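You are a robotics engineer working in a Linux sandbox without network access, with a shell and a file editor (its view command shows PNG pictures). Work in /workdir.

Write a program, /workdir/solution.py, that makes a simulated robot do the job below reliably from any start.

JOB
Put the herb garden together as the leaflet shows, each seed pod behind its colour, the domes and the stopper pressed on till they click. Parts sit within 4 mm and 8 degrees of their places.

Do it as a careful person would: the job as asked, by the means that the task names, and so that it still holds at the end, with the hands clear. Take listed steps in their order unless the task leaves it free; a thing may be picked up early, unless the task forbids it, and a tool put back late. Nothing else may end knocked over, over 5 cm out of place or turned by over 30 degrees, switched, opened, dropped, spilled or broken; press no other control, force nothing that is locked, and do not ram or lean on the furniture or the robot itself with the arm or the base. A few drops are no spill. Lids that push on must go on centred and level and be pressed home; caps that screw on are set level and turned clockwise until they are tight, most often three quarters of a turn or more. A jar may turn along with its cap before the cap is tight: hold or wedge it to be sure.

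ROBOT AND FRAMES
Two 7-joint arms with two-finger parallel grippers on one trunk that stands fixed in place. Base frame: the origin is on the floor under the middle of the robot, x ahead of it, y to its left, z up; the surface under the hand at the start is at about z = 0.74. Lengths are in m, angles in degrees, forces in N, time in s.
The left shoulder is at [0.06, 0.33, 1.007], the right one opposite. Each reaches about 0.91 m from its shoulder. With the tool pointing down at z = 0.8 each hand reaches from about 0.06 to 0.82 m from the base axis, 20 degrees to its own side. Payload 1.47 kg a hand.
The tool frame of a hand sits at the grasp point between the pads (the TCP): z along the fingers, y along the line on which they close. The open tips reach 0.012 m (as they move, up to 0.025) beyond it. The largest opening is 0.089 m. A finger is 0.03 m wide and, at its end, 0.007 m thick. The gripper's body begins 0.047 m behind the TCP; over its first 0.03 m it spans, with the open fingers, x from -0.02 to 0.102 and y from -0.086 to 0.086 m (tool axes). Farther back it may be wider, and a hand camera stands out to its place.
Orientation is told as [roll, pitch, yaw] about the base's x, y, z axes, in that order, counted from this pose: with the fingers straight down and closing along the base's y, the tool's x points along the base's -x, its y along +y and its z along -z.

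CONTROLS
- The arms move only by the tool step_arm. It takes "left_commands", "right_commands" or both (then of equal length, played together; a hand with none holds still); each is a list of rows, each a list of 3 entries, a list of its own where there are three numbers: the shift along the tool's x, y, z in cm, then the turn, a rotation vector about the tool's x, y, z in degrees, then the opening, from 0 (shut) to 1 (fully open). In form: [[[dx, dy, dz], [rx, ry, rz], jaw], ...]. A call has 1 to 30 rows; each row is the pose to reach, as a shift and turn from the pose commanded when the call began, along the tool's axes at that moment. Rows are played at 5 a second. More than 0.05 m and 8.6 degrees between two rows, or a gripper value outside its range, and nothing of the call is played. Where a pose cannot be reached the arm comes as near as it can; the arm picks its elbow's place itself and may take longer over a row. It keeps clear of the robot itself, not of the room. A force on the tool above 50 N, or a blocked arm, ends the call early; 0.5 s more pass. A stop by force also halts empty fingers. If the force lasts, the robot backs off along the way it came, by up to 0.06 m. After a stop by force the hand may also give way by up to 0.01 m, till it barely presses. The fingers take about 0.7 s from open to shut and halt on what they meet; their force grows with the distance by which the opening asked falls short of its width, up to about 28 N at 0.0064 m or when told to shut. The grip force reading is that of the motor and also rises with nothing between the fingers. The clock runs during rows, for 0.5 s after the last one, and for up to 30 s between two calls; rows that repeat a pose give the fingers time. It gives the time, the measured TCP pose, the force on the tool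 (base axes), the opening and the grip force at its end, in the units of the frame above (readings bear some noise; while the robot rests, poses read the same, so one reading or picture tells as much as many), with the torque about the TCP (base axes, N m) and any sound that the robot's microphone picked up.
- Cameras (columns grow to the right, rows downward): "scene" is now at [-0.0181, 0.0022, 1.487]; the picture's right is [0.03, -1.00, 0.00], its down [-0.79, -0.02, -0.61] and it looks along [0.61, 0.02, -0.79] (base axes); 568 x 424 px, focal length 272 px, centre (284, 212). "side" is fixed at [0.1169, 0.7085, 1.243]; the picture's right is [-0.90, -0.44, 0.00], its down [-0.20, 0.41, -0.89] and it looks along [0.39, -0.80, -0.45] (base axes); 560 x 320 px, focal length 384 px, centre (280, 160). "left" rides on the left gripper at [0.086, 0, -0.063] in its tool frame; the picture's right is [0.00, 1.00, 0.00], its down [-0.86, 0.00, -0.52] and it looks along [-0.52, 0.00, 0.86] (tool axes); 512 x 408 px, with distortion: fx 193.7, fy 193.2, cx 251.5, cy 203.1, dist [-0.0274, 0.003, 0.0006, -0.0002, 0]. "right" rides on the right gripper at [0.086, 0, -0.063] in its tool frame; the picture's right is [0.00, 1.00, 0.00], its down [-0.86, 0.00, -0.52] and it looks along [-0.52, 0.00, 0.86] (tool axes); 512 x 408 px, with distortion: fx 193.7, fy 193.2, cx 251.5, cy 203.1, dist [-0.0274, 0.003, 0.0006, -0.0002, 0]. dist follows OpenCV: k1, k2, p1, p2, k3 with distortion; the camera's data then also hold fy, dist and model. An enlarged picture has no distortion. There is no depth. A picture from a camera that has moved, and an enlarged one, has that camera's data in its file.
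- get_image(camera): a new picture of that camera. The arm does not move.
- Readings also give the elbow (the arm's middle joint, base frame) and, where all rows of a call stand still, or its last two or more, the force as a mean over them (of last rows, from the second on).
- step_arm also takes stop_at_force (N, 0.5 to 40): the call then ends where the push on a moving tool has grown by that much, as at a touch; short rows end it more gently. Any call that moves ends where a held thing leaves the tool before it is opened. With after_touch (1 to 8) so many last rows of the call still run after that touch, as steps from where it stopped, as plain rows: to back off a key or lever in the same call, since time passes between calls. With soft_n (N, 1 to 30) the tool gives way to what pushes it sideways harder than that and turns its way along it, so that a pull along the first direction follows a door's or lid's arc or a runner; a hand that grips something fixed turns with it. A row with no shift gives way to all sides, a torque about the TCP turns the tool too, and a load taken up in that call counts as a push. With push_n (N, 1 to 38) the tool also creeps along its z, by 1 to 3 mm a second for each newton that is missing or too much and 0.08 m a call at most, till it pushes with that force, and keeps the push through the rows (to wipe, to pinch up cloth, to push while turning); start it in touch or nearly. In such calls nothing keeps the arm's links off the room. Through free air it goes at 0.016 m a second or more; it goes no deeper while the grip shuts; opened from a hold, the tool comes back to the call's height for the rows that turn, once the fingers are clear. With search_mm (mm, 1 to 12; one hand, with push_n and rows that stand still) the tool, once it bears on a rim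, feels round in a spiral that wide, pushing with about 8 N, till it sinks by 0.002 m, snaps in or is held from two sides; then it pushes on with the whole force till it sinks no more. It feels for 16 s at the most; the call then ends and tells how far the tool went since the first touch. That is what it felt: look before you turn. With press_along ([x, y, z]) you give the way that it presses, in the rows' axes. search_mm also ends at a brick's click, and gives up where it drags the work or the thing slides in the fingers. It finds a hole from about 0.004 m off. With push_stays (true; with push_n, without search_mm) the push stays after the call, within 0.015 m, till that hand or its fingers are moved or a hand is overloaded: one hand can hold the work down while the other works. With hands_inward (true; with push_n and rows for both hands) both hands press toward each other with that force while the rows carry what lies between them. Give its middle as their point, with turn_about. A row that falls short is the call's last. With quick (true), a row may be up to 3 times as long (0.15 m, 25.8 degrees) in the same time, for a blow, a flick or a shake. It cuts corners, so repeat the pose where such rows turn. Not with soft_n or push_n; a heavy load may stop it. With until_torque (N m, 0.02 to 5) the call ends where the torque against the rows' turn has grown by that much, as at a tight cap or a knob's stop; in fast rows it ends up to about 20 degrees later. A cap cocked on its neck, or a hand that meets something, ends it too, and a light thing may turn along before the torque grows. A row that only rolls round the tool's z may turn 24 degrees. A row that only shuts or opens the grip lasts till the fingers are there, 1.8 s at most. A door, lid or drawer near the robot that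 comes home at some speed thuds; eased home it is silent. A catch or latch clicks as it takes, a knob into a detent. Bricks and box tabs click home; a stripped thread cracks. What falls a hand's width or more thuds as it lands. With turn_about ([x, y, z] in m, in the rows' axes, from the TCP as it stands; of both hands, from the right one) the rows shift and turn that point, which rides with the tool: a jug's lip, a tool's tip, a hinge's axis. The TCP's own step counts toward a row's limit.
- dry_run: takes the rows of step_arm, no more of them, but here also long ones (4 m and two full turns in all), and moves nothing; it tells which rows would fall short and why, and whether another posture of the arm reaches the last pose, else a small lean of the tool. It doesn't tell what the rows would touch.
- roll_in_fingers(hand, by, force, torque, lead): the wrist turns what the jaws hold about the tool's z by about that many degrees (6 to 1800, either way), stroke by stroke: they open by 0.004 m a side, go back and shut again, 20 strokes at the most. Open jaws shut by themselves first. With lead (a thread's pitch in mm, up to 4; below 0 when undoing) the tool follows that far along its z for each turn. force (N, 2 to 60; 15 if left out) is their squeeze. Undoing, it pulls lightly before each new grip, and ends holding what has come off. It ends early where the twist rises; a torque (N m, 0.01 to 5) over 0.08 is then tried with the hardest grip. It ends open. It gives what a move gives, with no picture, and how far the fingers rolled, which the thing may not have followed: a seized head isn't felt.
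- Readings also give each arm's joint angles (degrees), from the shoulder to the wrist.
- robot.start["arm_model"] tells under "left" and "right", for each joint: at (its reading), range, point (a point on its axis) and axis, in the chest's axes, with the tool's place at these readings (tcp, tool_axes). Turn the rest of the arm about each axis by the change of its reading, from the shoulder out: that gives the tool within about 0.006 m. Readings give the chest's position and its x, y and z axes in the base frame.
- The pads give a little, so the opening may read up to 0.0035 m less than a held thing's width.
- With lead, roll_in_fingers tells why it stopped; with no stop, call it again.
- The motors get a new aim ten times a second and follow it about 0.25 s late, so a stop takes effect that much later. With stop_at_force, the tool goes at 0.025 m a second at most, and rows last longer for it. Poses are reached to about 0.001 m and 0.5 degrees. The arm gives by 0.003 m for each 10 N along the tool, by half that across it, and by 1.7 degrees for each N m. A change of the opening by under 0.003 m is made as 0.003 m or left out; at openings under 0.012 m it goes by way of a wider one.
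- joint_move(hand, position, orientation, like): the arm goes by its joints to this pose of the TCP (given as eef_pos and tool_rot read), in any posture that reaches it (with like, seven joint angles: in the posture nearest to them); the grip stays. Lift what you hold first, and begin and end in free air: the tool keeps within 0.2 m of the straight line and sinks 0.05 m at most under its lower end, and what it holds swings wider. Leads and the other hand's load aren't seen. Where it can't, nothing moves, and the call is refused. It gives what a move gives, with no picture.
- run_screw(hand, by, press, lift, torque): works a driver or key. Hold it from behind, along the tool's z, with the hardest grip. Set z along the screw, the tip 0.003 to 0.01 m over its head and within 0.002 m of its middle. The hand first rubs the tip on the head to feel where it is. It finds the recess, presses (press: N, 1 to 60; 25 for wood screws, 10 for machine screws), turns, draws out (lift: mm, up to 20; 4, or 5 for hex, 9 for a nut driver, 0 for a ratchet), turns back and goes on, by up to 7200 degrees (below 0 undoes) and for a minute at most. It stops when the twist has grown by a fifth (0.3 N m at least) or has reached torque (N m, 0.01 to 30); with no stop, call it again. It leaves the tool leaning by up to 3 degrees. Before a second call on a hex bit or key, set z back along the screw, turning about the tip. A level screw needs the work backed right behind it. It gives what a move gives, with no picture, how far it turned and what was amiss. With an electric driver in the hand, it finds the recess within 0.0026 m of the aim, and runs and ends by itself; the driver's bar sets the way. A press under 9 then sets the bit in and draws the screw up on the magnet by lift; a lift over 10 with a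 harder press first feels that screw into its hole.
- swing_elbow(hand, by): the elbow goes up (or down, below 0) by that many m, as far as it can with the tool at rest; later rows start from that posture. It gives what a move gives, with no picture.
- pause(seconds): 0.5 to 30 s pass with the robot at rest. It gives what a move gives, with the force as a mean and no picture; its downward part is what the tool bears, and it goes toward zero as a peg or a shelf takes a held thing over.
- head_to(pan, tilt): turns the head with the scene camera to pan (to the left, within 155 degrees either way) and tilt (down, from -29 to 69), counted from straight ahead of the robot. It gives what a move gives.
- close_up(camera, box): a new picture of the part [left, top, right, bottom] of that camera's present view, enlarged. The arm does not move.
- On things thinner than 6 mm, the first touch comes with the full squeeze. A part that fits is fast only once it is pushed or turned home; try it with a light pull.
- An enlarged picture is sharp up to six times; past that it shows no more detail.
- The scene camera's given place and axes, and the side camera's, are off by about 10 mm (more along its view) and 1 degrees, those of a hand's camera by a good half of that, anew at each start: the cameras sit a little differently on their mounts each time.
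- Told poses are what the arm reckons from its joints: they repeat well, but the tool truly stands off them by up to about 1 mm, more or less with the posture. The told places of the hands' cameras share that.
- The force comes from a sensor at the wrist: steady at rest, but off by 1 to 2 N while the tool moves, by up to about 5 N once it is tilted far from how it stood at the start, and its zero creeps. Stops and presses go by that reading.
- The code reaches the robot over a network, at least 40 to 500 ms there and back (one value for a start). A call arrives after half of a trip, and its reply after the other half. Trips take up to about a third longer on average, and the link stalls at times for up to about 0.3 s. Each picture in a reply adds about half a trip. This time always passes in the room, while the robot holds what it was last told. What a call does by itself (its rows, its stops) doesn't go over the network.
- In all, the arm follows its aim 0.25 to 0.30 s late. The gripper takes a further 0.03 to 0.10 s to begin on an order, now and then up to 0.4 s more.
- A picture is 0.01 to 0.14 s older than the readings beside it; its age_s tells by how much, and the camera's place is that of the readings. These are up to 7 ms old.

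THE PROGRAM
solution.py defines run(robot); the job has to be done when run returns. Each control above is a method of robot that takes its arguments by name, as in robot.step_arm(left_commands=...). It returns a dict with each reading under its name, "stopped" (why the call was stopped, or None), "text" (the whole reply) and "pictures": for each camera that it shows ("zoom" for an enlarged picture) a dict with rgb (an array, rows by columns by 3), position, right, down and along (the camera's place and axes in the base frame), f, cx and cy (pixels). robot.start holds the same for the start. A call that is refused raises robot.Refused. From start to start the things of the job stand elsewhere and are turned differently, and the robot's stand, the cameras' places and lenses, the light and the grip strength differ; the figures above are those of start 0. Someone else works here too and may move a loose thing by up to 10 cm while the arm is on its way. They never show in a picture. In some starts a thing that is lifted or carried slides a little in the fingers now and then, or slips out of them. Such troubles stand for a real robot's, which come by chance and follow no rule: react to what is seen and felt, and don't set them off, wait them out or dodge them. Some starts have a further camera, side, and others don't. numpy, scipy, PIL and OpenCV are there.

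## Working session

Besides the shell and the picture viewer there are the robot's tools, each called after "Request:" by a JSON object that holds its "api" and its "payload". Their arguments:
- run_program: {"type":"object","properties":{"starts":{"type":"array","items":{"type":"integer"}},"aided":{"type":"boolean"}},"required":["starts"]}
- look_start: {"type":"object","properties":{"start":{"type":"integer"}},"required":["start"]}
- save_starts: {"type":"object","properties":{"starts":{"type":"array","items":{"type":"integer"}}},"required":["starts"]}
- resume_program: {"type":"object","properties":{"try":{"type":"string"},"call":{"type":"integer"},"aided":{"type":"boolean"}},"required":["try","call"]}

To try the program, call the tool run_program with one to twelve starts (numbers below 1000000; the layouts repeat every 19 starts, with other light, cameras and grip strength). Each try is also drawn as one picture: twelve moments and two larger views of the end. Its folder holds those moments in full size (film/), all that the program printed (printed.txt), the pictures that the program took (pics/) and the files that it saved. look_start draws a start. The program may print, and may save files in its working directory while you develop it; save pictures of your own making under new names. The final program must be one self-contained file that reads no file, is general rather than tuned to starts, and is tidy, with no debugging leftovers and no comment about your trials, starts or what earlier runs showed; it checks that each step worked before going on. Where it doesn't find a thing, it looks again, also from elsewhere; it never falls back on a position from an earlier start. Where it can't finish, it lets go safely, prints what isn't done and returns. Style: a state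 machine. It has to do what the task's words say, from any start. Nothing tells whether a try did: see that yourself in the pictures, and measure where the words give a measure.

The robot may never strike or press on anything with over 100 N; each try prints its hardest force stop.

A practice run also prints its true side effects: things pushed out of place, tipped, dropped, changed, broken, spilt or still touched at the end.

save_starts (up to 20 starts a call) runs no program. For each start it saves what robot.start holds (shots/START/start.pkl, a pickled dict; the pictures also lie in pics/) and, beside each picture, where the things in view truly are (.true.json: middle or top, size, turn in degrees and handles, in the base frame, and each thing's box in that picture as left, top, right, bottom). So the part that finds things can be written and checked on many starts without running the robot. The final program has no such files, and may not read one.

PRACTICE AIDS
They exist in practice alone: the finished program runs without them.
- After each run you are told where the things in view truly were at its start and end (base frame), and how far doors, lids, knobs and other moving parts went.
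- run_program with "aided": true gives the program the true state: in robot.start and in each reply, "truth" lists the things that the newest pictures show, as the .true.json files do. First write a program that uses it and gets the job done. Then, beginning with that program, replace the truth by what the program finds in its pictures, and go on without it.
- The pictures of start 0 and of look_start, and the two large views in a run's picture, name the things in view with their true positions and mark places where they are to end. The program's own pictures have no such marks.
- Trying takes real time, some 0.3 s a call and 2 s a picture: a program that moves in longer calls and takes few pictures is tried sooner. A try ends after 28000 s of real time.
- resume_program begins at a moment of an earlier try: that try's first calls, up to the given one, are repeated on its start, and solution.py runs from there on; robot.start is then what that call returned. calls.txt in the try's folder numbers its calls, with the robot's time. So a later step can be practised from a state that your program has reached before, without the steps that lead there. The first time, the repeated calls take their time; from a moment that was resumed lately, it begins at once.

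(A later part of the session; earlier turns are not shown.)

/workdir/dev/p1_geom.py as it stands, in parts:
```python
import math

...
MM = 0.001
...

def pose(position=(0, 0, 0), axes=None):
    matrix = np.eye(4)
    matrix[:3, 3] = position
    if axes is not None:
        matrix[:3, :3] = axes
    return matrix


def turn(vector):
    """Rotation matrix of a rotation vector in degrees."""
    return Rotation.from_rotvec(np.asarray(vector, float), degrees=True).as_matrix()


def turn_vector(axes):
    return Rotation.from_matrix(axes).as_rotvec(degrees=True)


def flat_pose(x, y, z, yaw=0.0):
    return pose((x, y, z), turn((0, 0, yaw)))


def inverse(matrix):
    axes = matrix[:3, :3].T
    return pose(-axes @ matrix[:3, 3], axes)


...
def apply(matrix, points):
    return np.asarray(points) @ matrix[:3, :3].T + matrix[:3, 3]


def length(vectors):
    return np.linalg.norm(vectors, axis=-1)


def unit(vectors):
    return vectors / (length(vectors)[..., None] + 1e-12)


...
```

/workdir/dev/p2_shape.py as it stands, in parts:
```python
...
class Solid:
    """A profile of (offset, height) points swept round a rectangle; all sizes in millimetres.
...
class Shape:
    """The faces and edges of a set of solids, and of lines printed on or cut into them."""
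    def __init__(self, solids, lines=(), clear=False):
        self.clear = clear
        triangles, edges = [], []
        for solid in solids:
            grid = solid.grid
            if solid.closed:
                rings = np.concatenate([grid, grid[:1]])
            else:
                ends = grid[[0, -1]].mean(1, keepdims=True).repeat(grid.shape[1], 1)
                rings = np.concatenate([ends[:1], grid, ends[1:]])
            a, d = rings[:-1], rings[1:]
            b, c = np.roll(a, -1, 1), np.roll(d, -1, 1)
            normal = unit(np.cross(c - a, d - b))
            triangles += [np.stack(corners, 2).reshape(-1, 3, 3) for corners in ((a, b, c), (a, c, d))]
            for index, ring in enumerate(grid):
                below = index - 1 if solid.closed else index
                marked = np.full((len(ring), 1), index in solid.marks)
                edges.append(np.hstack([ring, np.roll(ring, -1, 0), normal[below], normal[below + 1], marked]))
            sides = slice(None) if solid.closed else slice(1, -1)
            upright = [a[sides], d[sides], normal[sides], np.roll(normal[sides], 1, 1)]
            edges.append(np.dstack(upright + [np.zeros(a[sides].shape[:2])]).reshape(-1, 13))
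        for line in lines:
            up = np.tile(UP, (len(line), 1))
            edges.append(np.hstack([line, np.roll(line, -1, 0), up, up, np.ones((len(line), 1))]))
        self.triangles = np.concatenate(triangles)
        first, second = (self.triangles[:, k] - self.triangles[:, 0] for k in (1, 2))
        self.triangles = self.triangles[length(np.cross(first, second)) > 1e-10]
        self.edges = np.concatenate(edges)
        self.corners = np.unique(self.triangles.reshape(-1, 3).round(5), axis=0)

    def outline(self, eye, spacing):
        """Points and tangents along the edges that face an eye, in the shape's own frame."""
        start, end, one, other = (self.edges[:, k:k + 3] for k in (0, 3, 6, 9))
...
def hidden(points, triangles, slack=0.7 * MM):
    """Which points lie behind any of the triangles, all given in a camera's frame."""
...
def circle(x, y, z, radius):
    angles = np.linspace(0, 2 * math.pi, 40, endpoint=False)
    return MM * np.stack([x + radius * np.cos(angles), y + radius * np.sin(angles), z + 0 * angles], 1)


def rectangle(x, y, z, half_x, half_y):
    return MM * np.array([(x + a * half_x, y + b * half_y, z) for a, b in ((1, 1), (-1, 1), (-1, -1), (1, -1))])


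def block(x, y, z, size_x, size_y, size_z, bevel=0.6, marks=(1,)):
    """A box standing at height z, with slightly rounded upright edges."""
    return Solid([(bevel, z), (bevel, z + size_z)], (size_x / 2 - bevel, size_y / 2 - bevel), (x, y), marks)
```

View /workdir/pics/m.png

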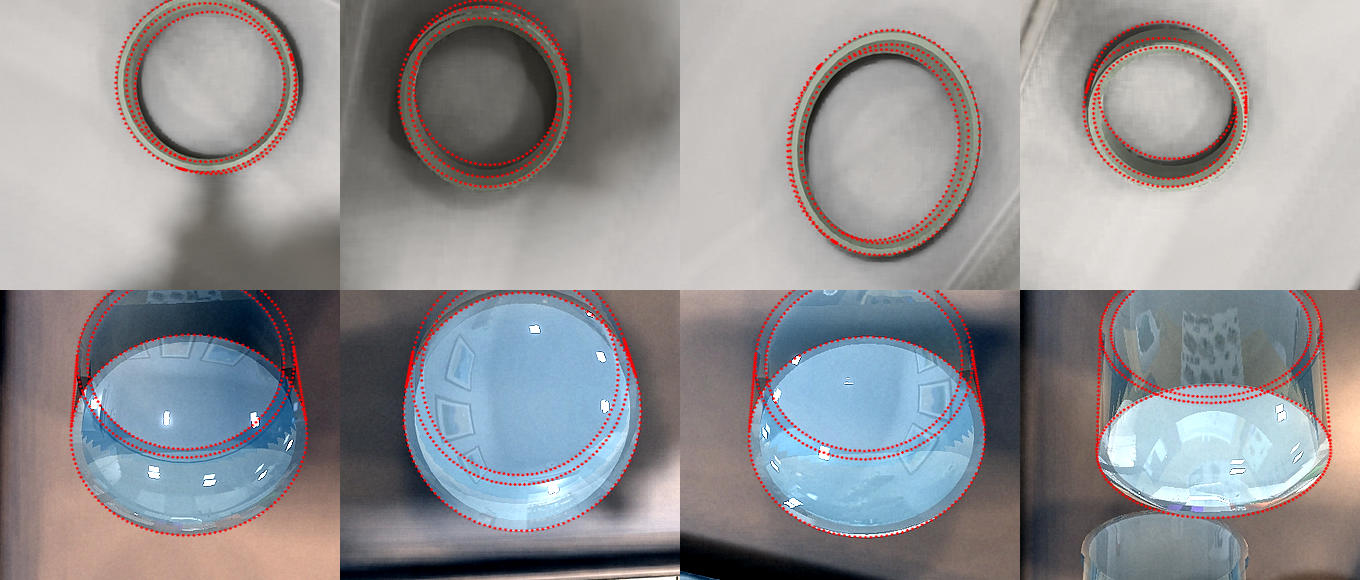

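View /workdir/pics/m2.png

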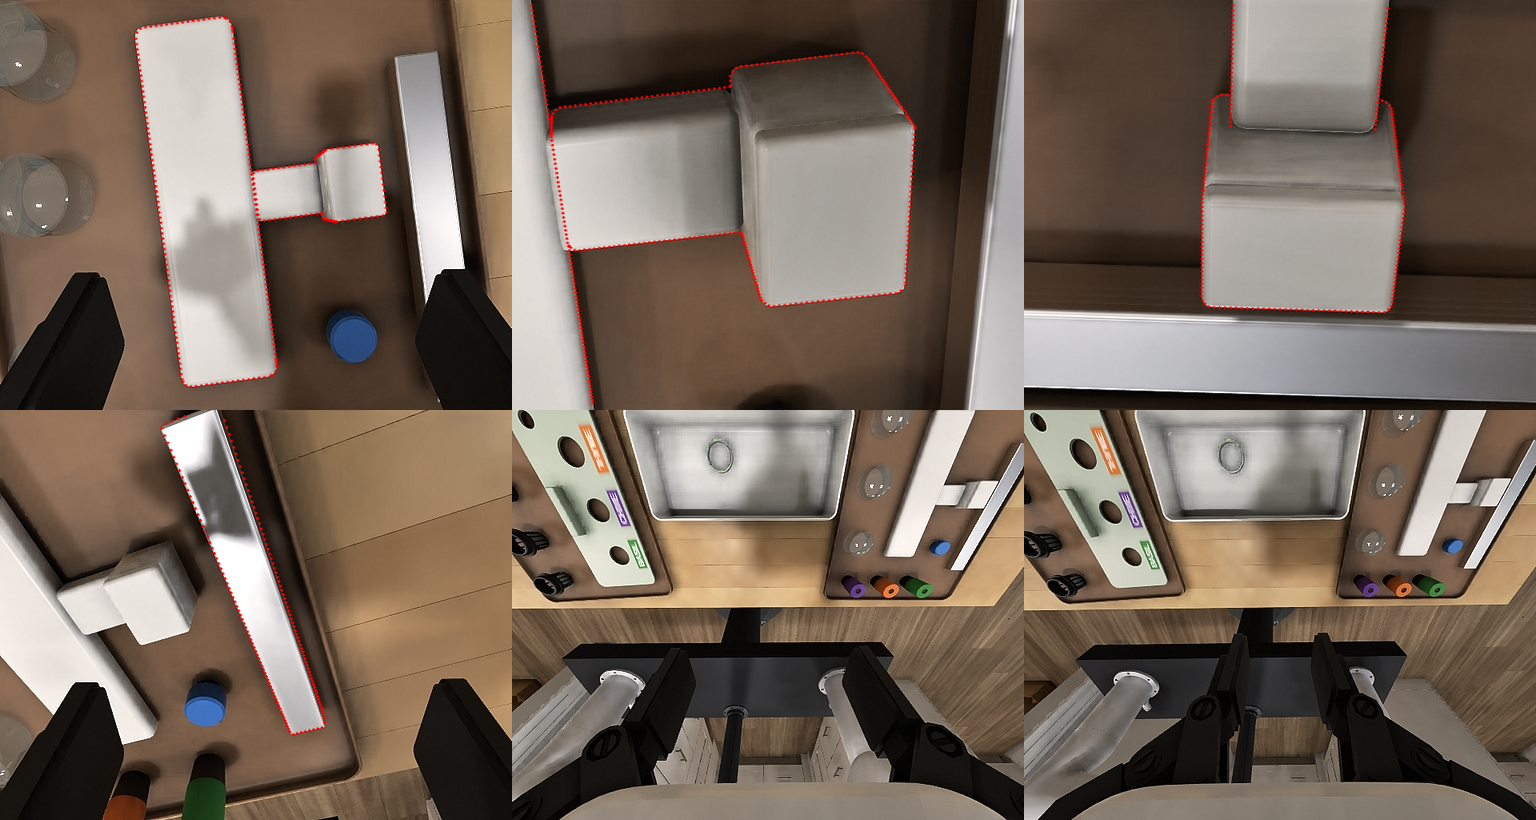

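```bash
cd /workdir/dev
cat > p3_vision.py <<'E'
# ----------------------------------------------------------------------------------------------
# Fitting shapes to pictures
# ----------------------------------------------------------------------------------------------


class View:
    """An enlarged picture of a hand's camera, with the hand as it stood."""

    DIRECTIONS = 8

    def __init__(self, picture, hand):
        axes = np.array([picture["right"], picture["down"], picture["along"]]).T
        self.told = pose(picture["position"], Rotation.from_matrix(axes).as_matrix())
        self.focal, self.centre = picture["f"], np.array([picture["cx"], picture["cy"]])
        self.hand, self.tool, self.opening = hand, hand.pose, hand.opening
        self.image = cv2.GaussianBlur(picture["rgb"].astype(np.float32), (0, 0), 1.0)
        self.size = np.array(self.image.shape[1::-1])
        self.slopes = [cv2.Sobel(self.image, -1, a, 1 - a, scale=1 / 8) for a in (1, 0)]
        self.noise = max(0.3, float(np.percentile(length(self.slopes[0]), 35)))
        self.edge_maps = {}

    @property
    def camera(self):
        return self.told @ self.hand.mount

    def pixels(self, points):
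        """Where points given in the camera's frame show in the picture."""
        return self.centre + self.focal * points[..., :2] / np.maximum(points[..., 2:], 0.01)

    def project(self, points):
        return self.pixels(apply(inverse(self.camera), points))

    def contains(self, pixels, margin=4):
        return ((pixels >= margin) & (pixels < self.size - 1 - margin)).all(-1)

    def cast(self, pixels, height):
        """Where the rays through pixels meet the level plane at a height."""
        rays = np.insert((np.asarray(pixels) - self.centre) / self.focal, 2, 1.0, axis=-1) @ self.camera[:3, :3].T
        return self.camera[:3, 3] + rays * ((height - self.camera[2, 3]) / np.minimum(rays[..., 2:], -0.05))

    def scale(self, point):
        """Pixels to the metre at a point."""
        return self.focal / max(0.05, apply(inverse(self.camera), point)[2])

    def edge_map(self, radius):
        """For each direction, how clear an edge across it lies within so many pixels."""
        if radius not in self.edge_maps:
            if radius == 0:
                angles = np.arange(self.DIRECTIONS) * math.pi / self.DIRECTIONS
                across = np.array([length(math.cos(a) * self.slopes[0] + math.sin(a) * self.slopes[1])
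                                   for a in angles])
                clean = np.maximum(across - np.roll(across, self.DIRECTIONS // 2, 0) - self.noise, 0)
                nearby = np.array([cv2.dilate(layer, np.ones((3, 3))) for layer in across])
                maps = clean / (clean + 3 * self.noise) * (across / (nearby + 1e-6)) ** 4
            else:
                disc = cv2.getStructuringElement(cv2.MORPH_ELLIPSE, (2 * radius + 1,) * 2)
                wide = [cv2.dilate(layer, disc) for layer in self.edge_map(0)]
                maps = np.array([cv2.GaussianBlur(layer, (0, 0), 0.6 * radius) for layer in wide])
            self.edge_maps[radius] = maps.astype(np.float32)
        return self.edge_maps[radius]

    def edge_points(self, shape, placed, others=(), count=300):
        """A placed shape's edge points that are in sight, with their pixels and the edges' normals."""
        to_camera = inverse(self.camera)
        local = to_camera @ placed
        eye = inverse(local)[:3, 3]
        points, tangents = shape.outline(eye, 5 / self.scale(apply(placed, shape.middle)))
        seen = apply(local, points)
        index = np.flatnonzero(self.contains(self.pixels(seen)) & (seen[:, 2] > 0.03))
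        index = index[np.unique(np.linspace(0, len(index) - 1, min(len(index), 2 * count)).astype(int))]
        for other, place in [(shape, placed), (finger_shape(self.opening), self.tool), *others]:
            if not other.clear and len(index):
                index = index[~hidden(seen[index], apply(to_camera @ place, other.triangles))]
        index = index[::max(1, round(len(index) / count))]
        pixels = self.pixels(seen[index])
        along = unit(self.pixels(apply(local, points[index] + 1e-4 * tangents[index])) - pixels)
        return points[index], pixels, along[:, ::-1] * (-1, 1)

    def nearest_edges(self, pixels, normals, reach):
        """The picture's edges within reach along the normals: their pixels and how clear they are."""
        steps = np.arange(-reach - 1.5, reach + 1.6, 0.5)
        profile = 0
        for aside in (-2, 0, 2):
            spots = (pixels + aside * normals[:, ::-1] * (-1, 1))[:, None] + steps[:, None] * normals[:, None]
            profile += cv2.remap(self.image, spots.astype(np.float32), None, cv2.INTER_LINEAR,
                                 borderMode=cv2.BORDER_REPLICATE) / 3
        slope = length(profile[:, 4:] - profile[:, :-4]) / 2
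        before, here, after = slope[:, :-2], slope[:, 1:-1], slope[:, 2:]
        strength = np.maximum(here - self.noise, 0)
        strength = strength / (strength + 2 * self.noise) * ((here >= before) & (here > after))
        offset = steps[3:-3] + 0.25 * (before - after) / np.minimum(before - 2 * here + after, -1e-6)
        best = np.arange(len(pixels)), (strength * np.exp(-(steps[3:-3] / reach) ** 2)).argmax(1)
        return pixels + np.clip(offset[best], -reach, reach)[:, None] * normals, strength[best]


def nudge(frame, changes):
    """Motions of the base frame for changes (mm and degrees, last axis) counted in `frame`."""
    motion = np.tile(np.eye(4), changes.shape[:-1] + (1, 1))
    motion[..., :3, :3], motion[..., :3, 3] = turn(changes[..., 3:]), MM * changes[..., :3]
    return frame @ motion @ inverse(frame)


class Fit:
    """A shape fitted to views, starting from a guess.

    `spread` holds the guess's likely errors along and about the axes of `frame` (mm, degrees;
    0 where it is known).  `others` are placed shapes that may stand in the way.
    """

    def __init__(self, views, shape, guess, spread, frame=None, others=()):
        self.views, self.shape, self.guess, self.others = views, shape, guess, others
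        self.spread = np.array(spread, float)
        self.frame = guess if frame is None else frame
        self.change = np.zeros(6)
        self.quality, self.count, self.matches = 0.0, 0, []
        self.search()
        for reach in (0.7 * MM, 0.45 * MM, 0.45 * MM):
            self.refine(reach)

    @property
    def pose(self):
        return nudge(self.frame, self.change) @ self.guess

    def pixels(self, view, points, changes):
        local = inverse(view.camera) @ nudge(self.frame, changes) @ self.guess
        return view.pixels(points @ np.swapaxes(local[..., :3, :3], -1, -2) + local[..., None, :3, 3])

    def search(self):
        """Tries many poses on the edge maps, then ever closer round the best ones."""
        random = np.random.default_rng(0)
        lever = np.array([1.0] * 3 + [math.radians(self.shape.radius / MM) * 0.7] * 3)
        widest = (self.spread * lever).max()
        grain = max(0.4, widest / 5)
        changes = random.normal(size=(int(np.clip(1500 * widest, 1500, 6000)), 6)) * self.spread
        changes[0] = 0
        while True:
            score, total = np.zeros(len(changes)), 0
            for view in self.views:
                points, _, normals = view.edge_points(self.shape, self.pose, self.others, 120)
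                radius = grain * MM * view.scale(apply(self.pose, self.shape.middle))
                maps = view.edge_map(2 ** int(np.clip(round(math.log2(radius) - 0.5), 0, 4)))
                direction = np.arctan2(normals[:, 1], normals[:, 0]) * view.DIRECTIONS / math.pi
                spots = np.clip(self.pixels(view, points, changes).round(), 0, view.size - 1).astype(int)
                score += maps[direction.round().astype(int) % view.DIRECTIONS, spots[..., 1], spots[..., 0]].sum(1)
                total += len(points)
            score = score / max(total, 1) - 0.004 * ((changes / (self.spread + 1e-9)) ** 2).sum(1)
            best = changes[np.argsort(-score)[:40]]
            self.change = best[0]
            if grain < 0.2:
                return
            steps = random.normal(size=(40, 40, 6)) * np.minimum(0.8 * grain / lever, 0.5 * self.spread)
            steps[0] = 0
            changes = (best + steps).reshape(-1, 6)
            grain *= 0.55

    def refine(self, reach):
        """Pairs the shape's edges with the nearest in the pictures and solves for the pose."""
        self.matches = []
        for view in self.views:
            points, pixels, normals = view.edge_points(self.shape, self.pose, self.others)
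            if len(points):
                span = max(1.5, reach * view.scale(apply(self.pose, self.shape.middle)))
                self.matches.append((view, points, normals, span, *view.nearest_edges(pixels, normals, span)))
        if not self.matches:
            return
        clearness = np.concatenate([match[-1] for match in self.matches])
        for _ in range(4):
            trials = self.change + 0.01 * np.vstack([np.zeros(6), np.diag(self.spread)])
            gaps = np.hstack([((self.pixels(view, points, trials) - found) * normals).sum(-1) / span
                              for view, points, normals, span, found, _ in self.matches])
            slopes = (gaps[1:] - gaps[0]) / 0.01
            weighted = slopes * clearness / (1 + (gaps[0] / 0.35) ** 2) * 1.5
            prior = self.change / (self.spread + 1e-9)
            self.change = self.change - self.spread * np.linalg.solve(
                weighted @ slopes.T + np.eye(6), weighted @ gaps[0] + prior)
        self.count = len(clearness)
        self.quality = float((clearness * np.exp(-(gaps[0] / 0.7) ** 2)).mean())


E
cat > p2b_parts.py <<'E'
# ----------------------------------------------------------------------------------------------
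# The kit and the gripper (millimetres).  A part's origin is the middle of its foot as it stands
# in the finished garden, with x along the tank and y toward the tank's socket.
# ----------------------------------------------------------------------------------------------

FULL_OPENING = 0.0889


def tip_reach(opening):
    """How far the finger tips stand beyond the TCP; the fingers swing on links as they close."""
    aside = 0.0355 - (FULL_OPENING - opening) / 2
    return 0.012 - 0.042 + math.sqrt(0.055 ** 2 - aside ** 2)


def finger_boxes(opening):
    """The two fingers as boxes (x, y, z, sizes) in the tool's frame."""
    tip, half = tip_reach(opening) / MM, opening / MM / 2
    pieces = [(0, 37, 0, 7, 30), (20, 40, 0, 12, 22), (36, 52, 0, 22, 28), (48, 90, 3, 41, 34)]
    return [(0, side * (half + (inner + outer) / 2), tip - top, wide, outer - inner, top - low)
            for side in (1, -1) for low, top, inner, outer, wide in pieces]


@functools.lru_cache(maxsize=64)
def finger_shape(opening):
    """The fingers as they hide things from the hand's camera, a little oversize."""
    return Shape([block(x, y, z - 1, a + 2, b + 1.5, c + 2) for x, y, z, a, b, c in finger_boxes(opening)])


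def rounded_block(x, y, size_x, size_y, size_z, bevel=1.5, corner=1.5, z=0):
    profile = [(corner - bevel, 0), (corner, bevel), (corner, size_z - bevel),
               (corner - 0.3 * bevel, size_z - 0.3 * bevel), (corner - bevel, size_z)]
    return Solid([(r, z + h) for r, h in profile], (size_x / 2 - corner, size_y / 2 - corner), (x, y), ())


RING, SOCKET, FILLER = (-37.5, 22.5), (0, 73), (112, 31)
HOLES = {"basil": (-75, -10), "chive": (0, -10), "thyme": (75, -10)}
DECK_TOP = 14

TANK = Shape(
    [Solid([(11, 0), (12, 1), (12, 68.8), (11.6, 69.6), (10.8, 70), (9.9, 69.6), (9.5, 68.8), (9.5, 3)],
           (123, 47), marks=()),
     Solid([(20, 3), (20, 15), (17.6, 15), (17.6, 3)], at=RING, marks=(1, 2), closed=True),
     rounded_block(*SOCKET, 36.5, 28, 70, 2, 2)],
    [rectangle(*SOCKET, 70, 12.3, 8.3)])
DECK = Shape(
    [Solid([(8.5, 0), (8.5, 10)], (123, 47), marks=()),
     Solid([(11.7, 10), (11.7, DECK_TOP)], (123, 47.2), marks=()),
     rounded_block(0, 35, 70, 12, 19.5, z=DECK_TOP - 1.5)],
    [circle(*hole, DECK_TOP, 17.55) for hole in HOLES.values()] + [circle(*FILLER, DECK_TOP, 9.3)]
    + [rectangle(x, -46, DECK_TOP, 27.1, 8.8) for x, _ in HOLES.values()])
FILTER = Shape([Solid([(15, 0), (16, 2), (16, 50.5), (14.5, 52)], marks=(2, 3))])
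BASKET = Shape([Solid([(14.2, 0), (17.2, 33), (22.5, 33), (22.5, 36), (19.2, 36), (19.2, 44), (16.2, 44),
                       (16.2, 33), (12, 2)], marks=(3, 4, 5, 6))])
POD = Shape([Solid([(11.2, 0), (14, 22), (14, 55.5), (13.5, 56)], marks=(1, 3))], [circle(0, 0, 56, 5)])
DOME = Shape([Solid([(19.7, 0), (21.8, 0), (21.7, 29.5), (15, 32), (7.5, 33.5), (0.5, 34)], marks=(0, 1, 2))],
             clear=True)
STOPPER = Shape([Solid([(8.5, 0), (9, 8), (12.5, 8), (12.5, 20.1), (11, 21.6)], marks=(2, 3, 4))])
POST = Shape([block(0, 0, 0, 24, 16, 190, 0.8, (0, 1))])
LAMP = Shape([rounded_block(0, 0, 36, 27.4, 34), rounded_block(0, -32, 28, 42, 13),
              rounded_block(0, -77.5, 200, 53.5, 13.8, 2, 5.4)])


E
sed -i 's/^import math$/import functools\nimport math/' p1_geom.py
python3 - <<'E'
s=open('p2_shape.py').read()
s=s.replace("""        self.corners = np.unique(self.triangles.reshape(-1, 3).round(5), axis=0)
""","""        self.corners = np.unique(self.triangles.reshape(-1, 3).round(5), axis=0)
        self.middle = (self.corners.min(0) + self.corners.max(0)) / 2
        self.radius = length(self.corners - self.middle).max()
""")
open('p2_shape.py','w').write(s)
E
cat > dbg.py <<'E'


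# ---- dev helpers
def overlay(view, things, sc=1, colour=(255,0,0), others=(), gamma=1.0):
    im=np.clip(view.image,0,255); im=(255*(im/255)**gamma).astype('u1')
    im=cv2.resize(im,None,fx=sc,fy=sc,interpolation=cv2.INTER_CUBIC)
    for shape,T in things:
        P,uv,n=view.edge_points(shape,T,others)
        for u,v in uv: cv2.circle(im,(int(((u+.5)*sc-.5)*16),int(((v+.5)*sc-.5)*16)),12,colour,-1,cv2.LINE_AA,4)
    return im
def sheet(ims,cols,name):
    h=max(i.shape[0] for i in ims); w=max(i.shape[1] for i in ims)
    M=np.zeros(((len(ims)+cols-1)//cols*h,cols*w,3),np.uint8)
    for k,i in enumerate(ims): M[k//cols*h:k//cols*h+i.shape[0],k%cols*w:k%cols*w+i.shape[1]]=i
    cv2.imwrite(name,M[...,::-1])
class FakeHand:
    def __init__(s,pose_,opening,mount): s.pose,s.opening,s.mount=pose_,opening,mount
E
cat p1_geom.py p2_shape.py p2b_parts.py p3_vision.py dbg.py > lib1.py
cat > t1.py <<'E'
from lib1 import *
import pickle,time
np.set_printoptions(precision=2,suppress=True,linewidth=170)
S=pickle.load(open('/workdir/runs/006_start0/S.pkl','rb'))
S.update({k+'b':v for k,v in pickle.load(open('/workdir/runs/005_start0/S.pkl','rb')).items()})
mm=lambda m:pose(np.array(m[:3])*MM,turn(m[3:6]))
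M={'right':mm([-3.1,4.55,3.7,-0.57,-0.06,0.71]),'left':mm([5.6,-2,-5.5,-.53,.2,-.24])}
V=lambda k:View(S[k],FakeHand(S[k]['T'],S[k]['w'],M[S[k]['side']]))
ims=[]
for k in ('fingz1b','fingz0.45b','fingz0.2b'):
    v=V(k); im=(255*(v.image/255)**0.5).astype('u1'); 
    for b in finger_boxes(v.opening):
        sh=Shape([block(*b,marks=(0,1))]); P,_=sh.outline(apply(inverse(v.tool),v.camera[:3,3]),0.001)
        for u,w in v.project(apply(v.tool,P)): cv2.circle(im,(int(u),int(w)),0,(255,0,0),-1)
    ims.append(im)
sheet(ims,3,'/workdir/pics/m.png')
rng=np.random.default_rng(1)
for pre,sh,T,rd in [('pod_r',POD,flat_pose(.3878,-.338,.744),1),('dome_r',DOME,flat_pose(.5555,-.275,.744),1),('stop_r',STOPPER,flat_pose(.4567,-.43,.744),1),('bask_r',BASKET,flat_pose(.3965,.316,.744),1),('ring_r',TANK,flat_pose(.568,-.0705,.74,-90.2),0),('tank_r',TANK,flat_pose(.568,-.0705,.74,-90.2),0),('lamp_r',LAMP,flat_pose(.5383,-.4392,.744,179.1),0)]:
    for k in [k for k in S if k.startswith(pre)][:5]:
        v=V(k); t=time.time(); out=[]
        for i in range(3):
            G=T@flat_pose(*(rng.normal(size=2)*0.004),0,0 if rd else rng.normal()*2)
            f=Fit([v],sh,G,[5,5,0.7,0,0,0 if rd else 3]); D=inverse(T)@f.pose
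            out.append(f"{D[:3,3]*1000} {turn_vector(D[:3,:3])[2]:.2f} q{f.quality:.2f}")
        print(k,*out,f.count,round((time.time()-t)/3,2),round(v.noise,2))
E
python3 t1.py
```

```text
pod_r1 [0.17 0.33 1.39] 0.00 q0.84 [0.17 0.33 1.39] 0.00 q0.84 [0.17 0.33 1.39] 0.00 q0.84 356 0.14 0.31
pod_r2 [0.19 0.59 0.82] 0.00 q0.78 [0.19 0.59 0.83] 0.00 q0.78 [0.19 0.6  0.82] 0.00 q0.77 338 0.11 0.35
pod_r3 [0.27 0.45 1.34] 0.00 q0.83 [0.27 0.46 1.34] 0.00 q0.83 [0.27 0.45 1.34] 0.00 q0.83 357 0.1 0.32
pod_r1b [-1.04 -0.61  0.02] 0.00 q0.85 [-1.04 -0.61  0.02] 0.00 q0.85 [-1.03 -0.61  0.03] 0.00 q0.85 328 0.09 0.3
pod_r2b [ 0.05 -0.67  0.56] 0.00 q0.76 [ 0.05 -0.64  0.54] 0.00 q0.76 [ 0.05 -0.63  0.54] 0.00 q0.76 331 0.1 0.33
dome_r0 [ 0.33 -0.3   0.91] 0.00 q0.64 [ 0.33 -0.3   0.91] 0.00 q0.64 [ 0.33 -0.3   0.9 ] 0.00 q0.64 410 0.1 0.32
dome_r1 [-0.25  0.29  0.35] 0.00 q0.56 [-0.23  0.3   0.38] 0.00 q0.56 [-0.23  0.3   0.37] 0.00 q0.56 235 0.09 0.3
dome_r2 [0.04 0.62 0.06] 0.00 q0.54 [0.04 0.62 0.06] 0.00 q0.54 [0.04 0.62 0.06] 0.00 q0.54 235 0.09 0.3
dome_r3 [ 0.3  -0.34  0.37] 0.00 q0.58 [ 0.3  -0.35  0.36] 0.00 q0.58 [ 0.3  -0.34  0.36] 0.00 q0.58 235 0.09 0.3
dome_r1b [ 0.69 -0.03 -0.08] 0.00 q0.46 [ 0.33 -0.76 -0.59] 0.00 q0.46 [ 0.16 -0.74 -0.74] 0.00 q0.46 236 0.1 0.35
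stop_r1 [0.56 0.55 1.26] 0.00 q0.87 [0.56 0.55 1.26] 0.00 q0.87 [0.57 0.55 1.27] 0.00 q0.87 248 0.08 0.3
stop_r2 [0.32 0.62 1.22] 0.00 q0.91 [0.32 0.62 1.22] 0.00 q0.91 [0.32 0.62 1.22] 0.00 q0.91 251 0.08 0.3
stop_r3 [0.27 0.6  1.28] 0.00 q0.89 [0.27 0.6  1.28] 0.00 q0.89 [0.27 0.59 1.26] 0.00 q0.89 246 0.07 0.3
stop_r1b [-0.48 -0.19 -0.39] 0.00 q0.84 [-0.46 -0.19 -0.38] 0.00 q0.84 [-0.51 -0.18 -0.41] 0.00 q0.84 259 0.08 0.3
stop_r2b [-0.09 -0.43 -0.15] 0.00 q0.88 [-0.09 -0.45 -0.14] 0.00 q0.88 [-0.09 -0.44 -0.15] 0.00 q0.88 261 0.08 0.3
bask_r0 [ 0.31 -0.15  2.16] 0.00 q0.92 [ 0.31 -0.15  2.16] 0.00 q0.92 [ 0.31 -0.15  2.16] 0.00 q0.92 435 0.09 0.33
bask_r3 [-0.25 -0.04  1.59] 0.00 q0.67 [-0.26 -0.04  1.61] 0.00 q0.67 [-0.24 -0.04  1.59] 0.00 q0.67 383 0.11 0.33
bask_r4 [-0.4   0.45  2.01] 0.00 q0.73 [-0.4   0.45  2.01] 0.00 q0.73 [-0.4   0.44  2.  ] 0.00 q0.73 342 0.14 0.3
ring_r0 [ 0.75  0.29 -0.25] -0.47 q0.55 [ 1.18  1.37 -0.22] 1.02 q0.56 [ 0.65  0.25 -0.22] -0.57 q0.55 365 0.09 0.32
ring_r1 [-1.08 -0.91 -0.96] 0.35 q0.55 [-1.86 -1.94 -1.38] -1.49 q0.55 [-0.44  0.3  -0.78] 1.96 q0.55 231 0.11 0.57
ring_r2 [ 0.18  0.19 -0.05] -0.51 q0.54 [0.1  0.16 0.03] -0.59 q0.54 [ 0.21  0.29 -0.17] -0.41 q0.55 377 0.09 0.33
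ring_r3 [ 0.56 -0.13 -0.04] 1.11 q0.62 [ 0.62 -0.12 -0.29] 1.19 q0.61 [-0.3  -1.58 -0.15] -1.10 q0.62 364 0.09 0.35
ring_r1b [-1.57  0.06  0.23] -1.00 q0.52 [-1.16  0.11  0.26] -0.80 q0.52 [-1.02  0.15  0.32] -0.71 q0.52 227 0.1 0.4
tank_r0 [0.08 0.73 1.65] -0.16 q0.67 [0.88 0.68 0.97] -0.10 q0.65 [0.07 0.74 1.66] -0.16 q0.67 364 0.08 0.5
tank_r1 [-0.08  0.75  0.77] -0.11 q0.63 [-0.09  0.76  0.81] -0.11 q0.63 [-0.11  0.75  0.8 ] -0.12 q0.63 340 0.08 0.74
tank_r2 [0.73 0.89 1.17] 0.00 q0.72 [0.68 0.89 1.18] 0.00 q0.72 [0.72 0.89 1.17] 0.01 q0.72 323 0.08 0.62
tank_r3 [0.25 1.01 1.9 ] -0.10 q0.65 [1.25 0.76 0.82] 0.04 q0.58 [0.5  0.95 1.56] -0.06 q0.64 387 0.08 0.76
tank_r1b [-0.15  0.67  1.1 ] -0.11 q0.68 [-0.14  0.67  1.09] -0.11 q0.68 [-0.18  0.67  1.1 ] -0.12 q0.68 363 0.08 0.65
lamp_r0 [-0.7   0.03  1.03] 0.06 q0.91 [-0.7   0.03  1.03] 0.06 q0.91 [-0.7   0.03  1.03] 0.06 q0.91 270 0.07 0.44
lamp_r1 [ 0.04 -0.62  1.2 ] 0.05 q0.93 [ 0.03 -0.61  1.21] 0.05 q0.93 [ 0.02 -0.61  1.22] 0.05 q0.93 238 0.07 0.48
lamp_r2 [-0.61 -0.78  0.93] 0.07 q0.83 [-0.61 -0.78  0.93] 0.07 q0.83 [-0.61 -0.78  0.93] 0.07 q0.83 252 0.08 0.46
lamp_r3 [-0.38  0.51  0.48] -0.00 q0.82 [-0.38  0.51  0.49] -0.00 q0.82 [-0.38  0.51  0.49] -0.01 q0.82 277 0.08 0.33
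lamp_r1b [ 1.6   0.24 -1.18] 0.01 q0.85 [ 1.6   0.23 -1.18] 0.01 q0.85 [ 1.6   0.24 -1.18] 0.01 q0.85 257 0.08 0.41
```

View /workdir/pics/m.png

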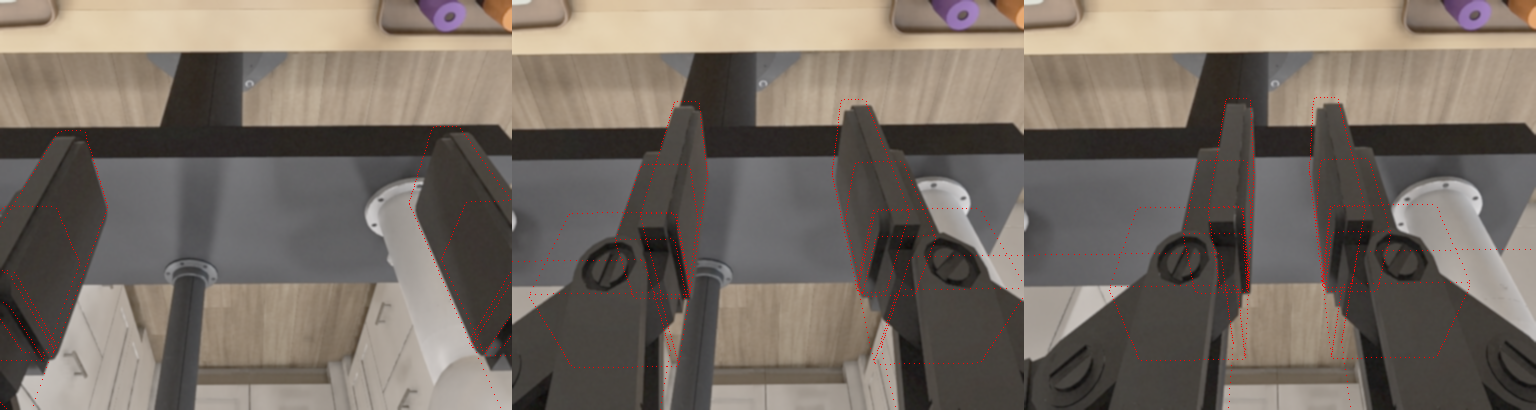

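```bash
cd /workdir; ls; ls dev; wc -l dev/*.py; cat dev/p1_geom.py dev/kin.py
```

```text
dev
ov.py
ov.txt
pics
runs
shots
solution.py
start0
arm0.py
base0.py
dbg.py
kin.py
lib0.py
lib1.py
m1.py
m2.py
m3.py
m4.py
m5.py
m6.py
m7.py
m8.py
meas.py
mont.py
p1_geom.py
p2_shape.py
p2b_parts.py
p3_vision.py
t.py
t1.py
vw0.py
   37 dev/arm0.py
   37 dev/base0.py
   17 dev/dbg.py
   58 dev/kin.py
  211 dev/lib0.py
  439 dev/lib1.py
    8 dev/m1.py
   11 dev/m2.py
   10 dev/m3.py
   14 dev/m4.py
   10 dev/m5.py
   17 dev/m6.py
   24 dev/m7.py
   27 dev/m8.py
   46 dev/meas.py
   12 dev/mont.py
   79 dev/p1_geom.py
  102 dev/p2_shape.py
   62 dev/p2b_parts.py
  179 dev/p3_vision.py
  105 dev/t.py
   25 dev/t1.py
   33 dev/vw0.py
 1563 total
import functools
import math

import cv2
import numpy as np
from scipy import ndimage
from scipy.spatial.transform import Rotation

# ----------------------------------------------------------------------------------------------
# Geometry.  Poses are 4 x 4 matrices; lengths are in metres and angles in degrees.
# ----------------------------------------------------------------------------------------------

MM = 0.001
UP = np.array([0.0, 0.0, 1.0])


def pose(position=(0, 0, 0), axes=None):
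    matrix = np.eye(4)
    matrix[:3, 3] = position
    if axes is not None:
        matrix[:3, :3] = axes
    return matrix


def turn(vector):
    """Rotation matrix of a rotation vector in degrees."""
    return Rotation.from_rotvec(np.asarray(vector, float), degrees=True).as_matrix()


def turn_vector(axes):
    return Rotation.from_matrix(axes).as_rotvec(degrees=True)


def flat_pose(x, y, z, yaw=0.0):
    return pose((x, y, z), turn((0, 0, yaw)))


def inverse(matrix):
    axes = matrix[:3, :3].T
    return pose(-axes @ matrix[:3, 3], axes)


def shifted(matrix, offset):
    return pose(matrix[:3, 3] + offset, matrix[:3, :3])


def raised(matrix, height):
    return shifted(matrix, height * UP)


def apply(matrix, points):
    return np.asarray(points) @ matrix[:3, :3].T + matrix[:3, 3]


def length(vectors):
    return np.linalg.norm(vectors, axis=-1)


def unit(vectors):
    return vectors / (length(vectors)[..., None] + 1e-12)


def wrap(angle):
    return (angle + 180.0) % 360.0 - 180.0


def bearing(vector):
    return math.degrees(math.atan2(vector[1], vector[0]))


def angle_between(a, b):
    return math.degrees(math.acos(np.clip(unit(a) @ unit(b), -1, 1)))


def tool_axes(heading, lean=0.0):
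    """Tool pointing down with its camera toward `heading`, the fingers swung that way by `lean`."""
    return turn((0, 0, heading)) @ turn((0, -lean, 0)) @ np.diag([1.0, -1.0, -1.0])


class Kinematics:
    """Forward and inverse kinematics of one arm, for many poses at once."""

    STRAIGHT_ELBOW = 23.0
    STIFFNESS = np.array([0, 0, 0.02, 0, 0.005, 0, 0])

    def __init__(self, model, chest):
        self.zero = np.array(model["at"])
        self.low, self.high = np.array(model["range"]).T
        self.points = apply(chest, model["point"])
        self.axes = unit(np.array(model["axis"]) @ chest[:3, :3].T)
        tool = Rotation.from_matrix(np.array(model["tool_axes"]).T).as_matrix()
        self.tool = chest @ pose(model["tcp"], tool)
        self.shoulder = self.points[0]

    def forward(self, joints):
        """Tool poses, and the points and axes of the joints, for rows of joint angles."""
        count = len(joints)
        axes, shift = np.tile(np.eye(3), (count, 1, 1)), np.zeros((count, 3))
        points, directions = [], []
        for point, axis, angles in zip(self.points, self.axes, (joints - self.zero).T):
            points.append(axes @ point + shift)
            directions.append(axes @ axis)
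            axes = axes @ turn(angles[:, None] * axis)
            shift = points[-1] - axes @ point
        tools = np.tile(np.eye(4), (count, 1, 1))
        tools[:, :3, :3], tools[:, :3, 3] = axes, shift
        return tools @ self.tool, np.stack(points, 1), np.stack(directions, 1)

    def inverse(self, targets, seed=None):
        """Elbow-up joint angles for tool poses, and how much room (0 to 1) each leaves the arm."""
        targets = np.asarray(targets)
        spin = self.axes[0, 2]
        wrist = targets[:, :3, 3] - 0.25 * targets[:, :3, 2] - self.shoulder
        swing = np.degrees(np.arctan2(wrist[:, 1], wrist[:, 0]))
        heading = np.degrees(np.arctan2(targets[:, 0, 1], -targets[:, 1, 1]))
        joints = np.tile([0.0, 15.0, 0.0, 95.0, 0.0, 70.0, 0.0], (len(targets), 1))
        joints[:, 0], joints[:, 6] = spin * swing, spin * wrap(swing - heading)
        if seed is not None:
            joints[:] = seed
        for round_ in range(36):
            tools, points, directions = self.forward(joints)
            twist = turn_vector(targets[:, :3, :3] @ tools[:, :3, :3].transpose(0, 2, 1))
            error = np.hstack([targets[:, :3, 3] - tools[:, :3, 3], 0.3 * np.radians(twist)])
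            lever = np.cross(directions, tools[:, None, :3, 3] - points)
            jacobian = np.concatenate([lever, 0.3 * directions], 2)
            pull = self.STIFFNESS * 0.8 ** round_
            normal = jacobian @ jacobian.transpose(0, 2, 1) + np.diag(pull + 1e-4)
            drive = jacobian @ error[..., None] - (pull * np.radians(joints))[..., None]
            step = np.degrees(np.linalg.solve(normal, drive)[..., 0])
            joints += step / np.maximum(1, np.abs(step).max(1, keepdims=True) / 20)
            joints[:, 3] = np.maximum(joints[:, 3], self.STRAIGHT_ELBOW + 5)
        joints[:, 6] = wrap(joints[:, 6])
        room = np.minimum.reduce([
            (np.minimum(joints - self.low, self.high - joints).min(1) - 10) / 40,
            (joints[:, 3] - self.STRAIGHT_ELBOW - 18) / 35,
            (110 - np.abs(joints[:, 4])) / 70])
        return joints, np.where(length(error) < 0.002, np.minimum(room, 1.0), -1.0)
```

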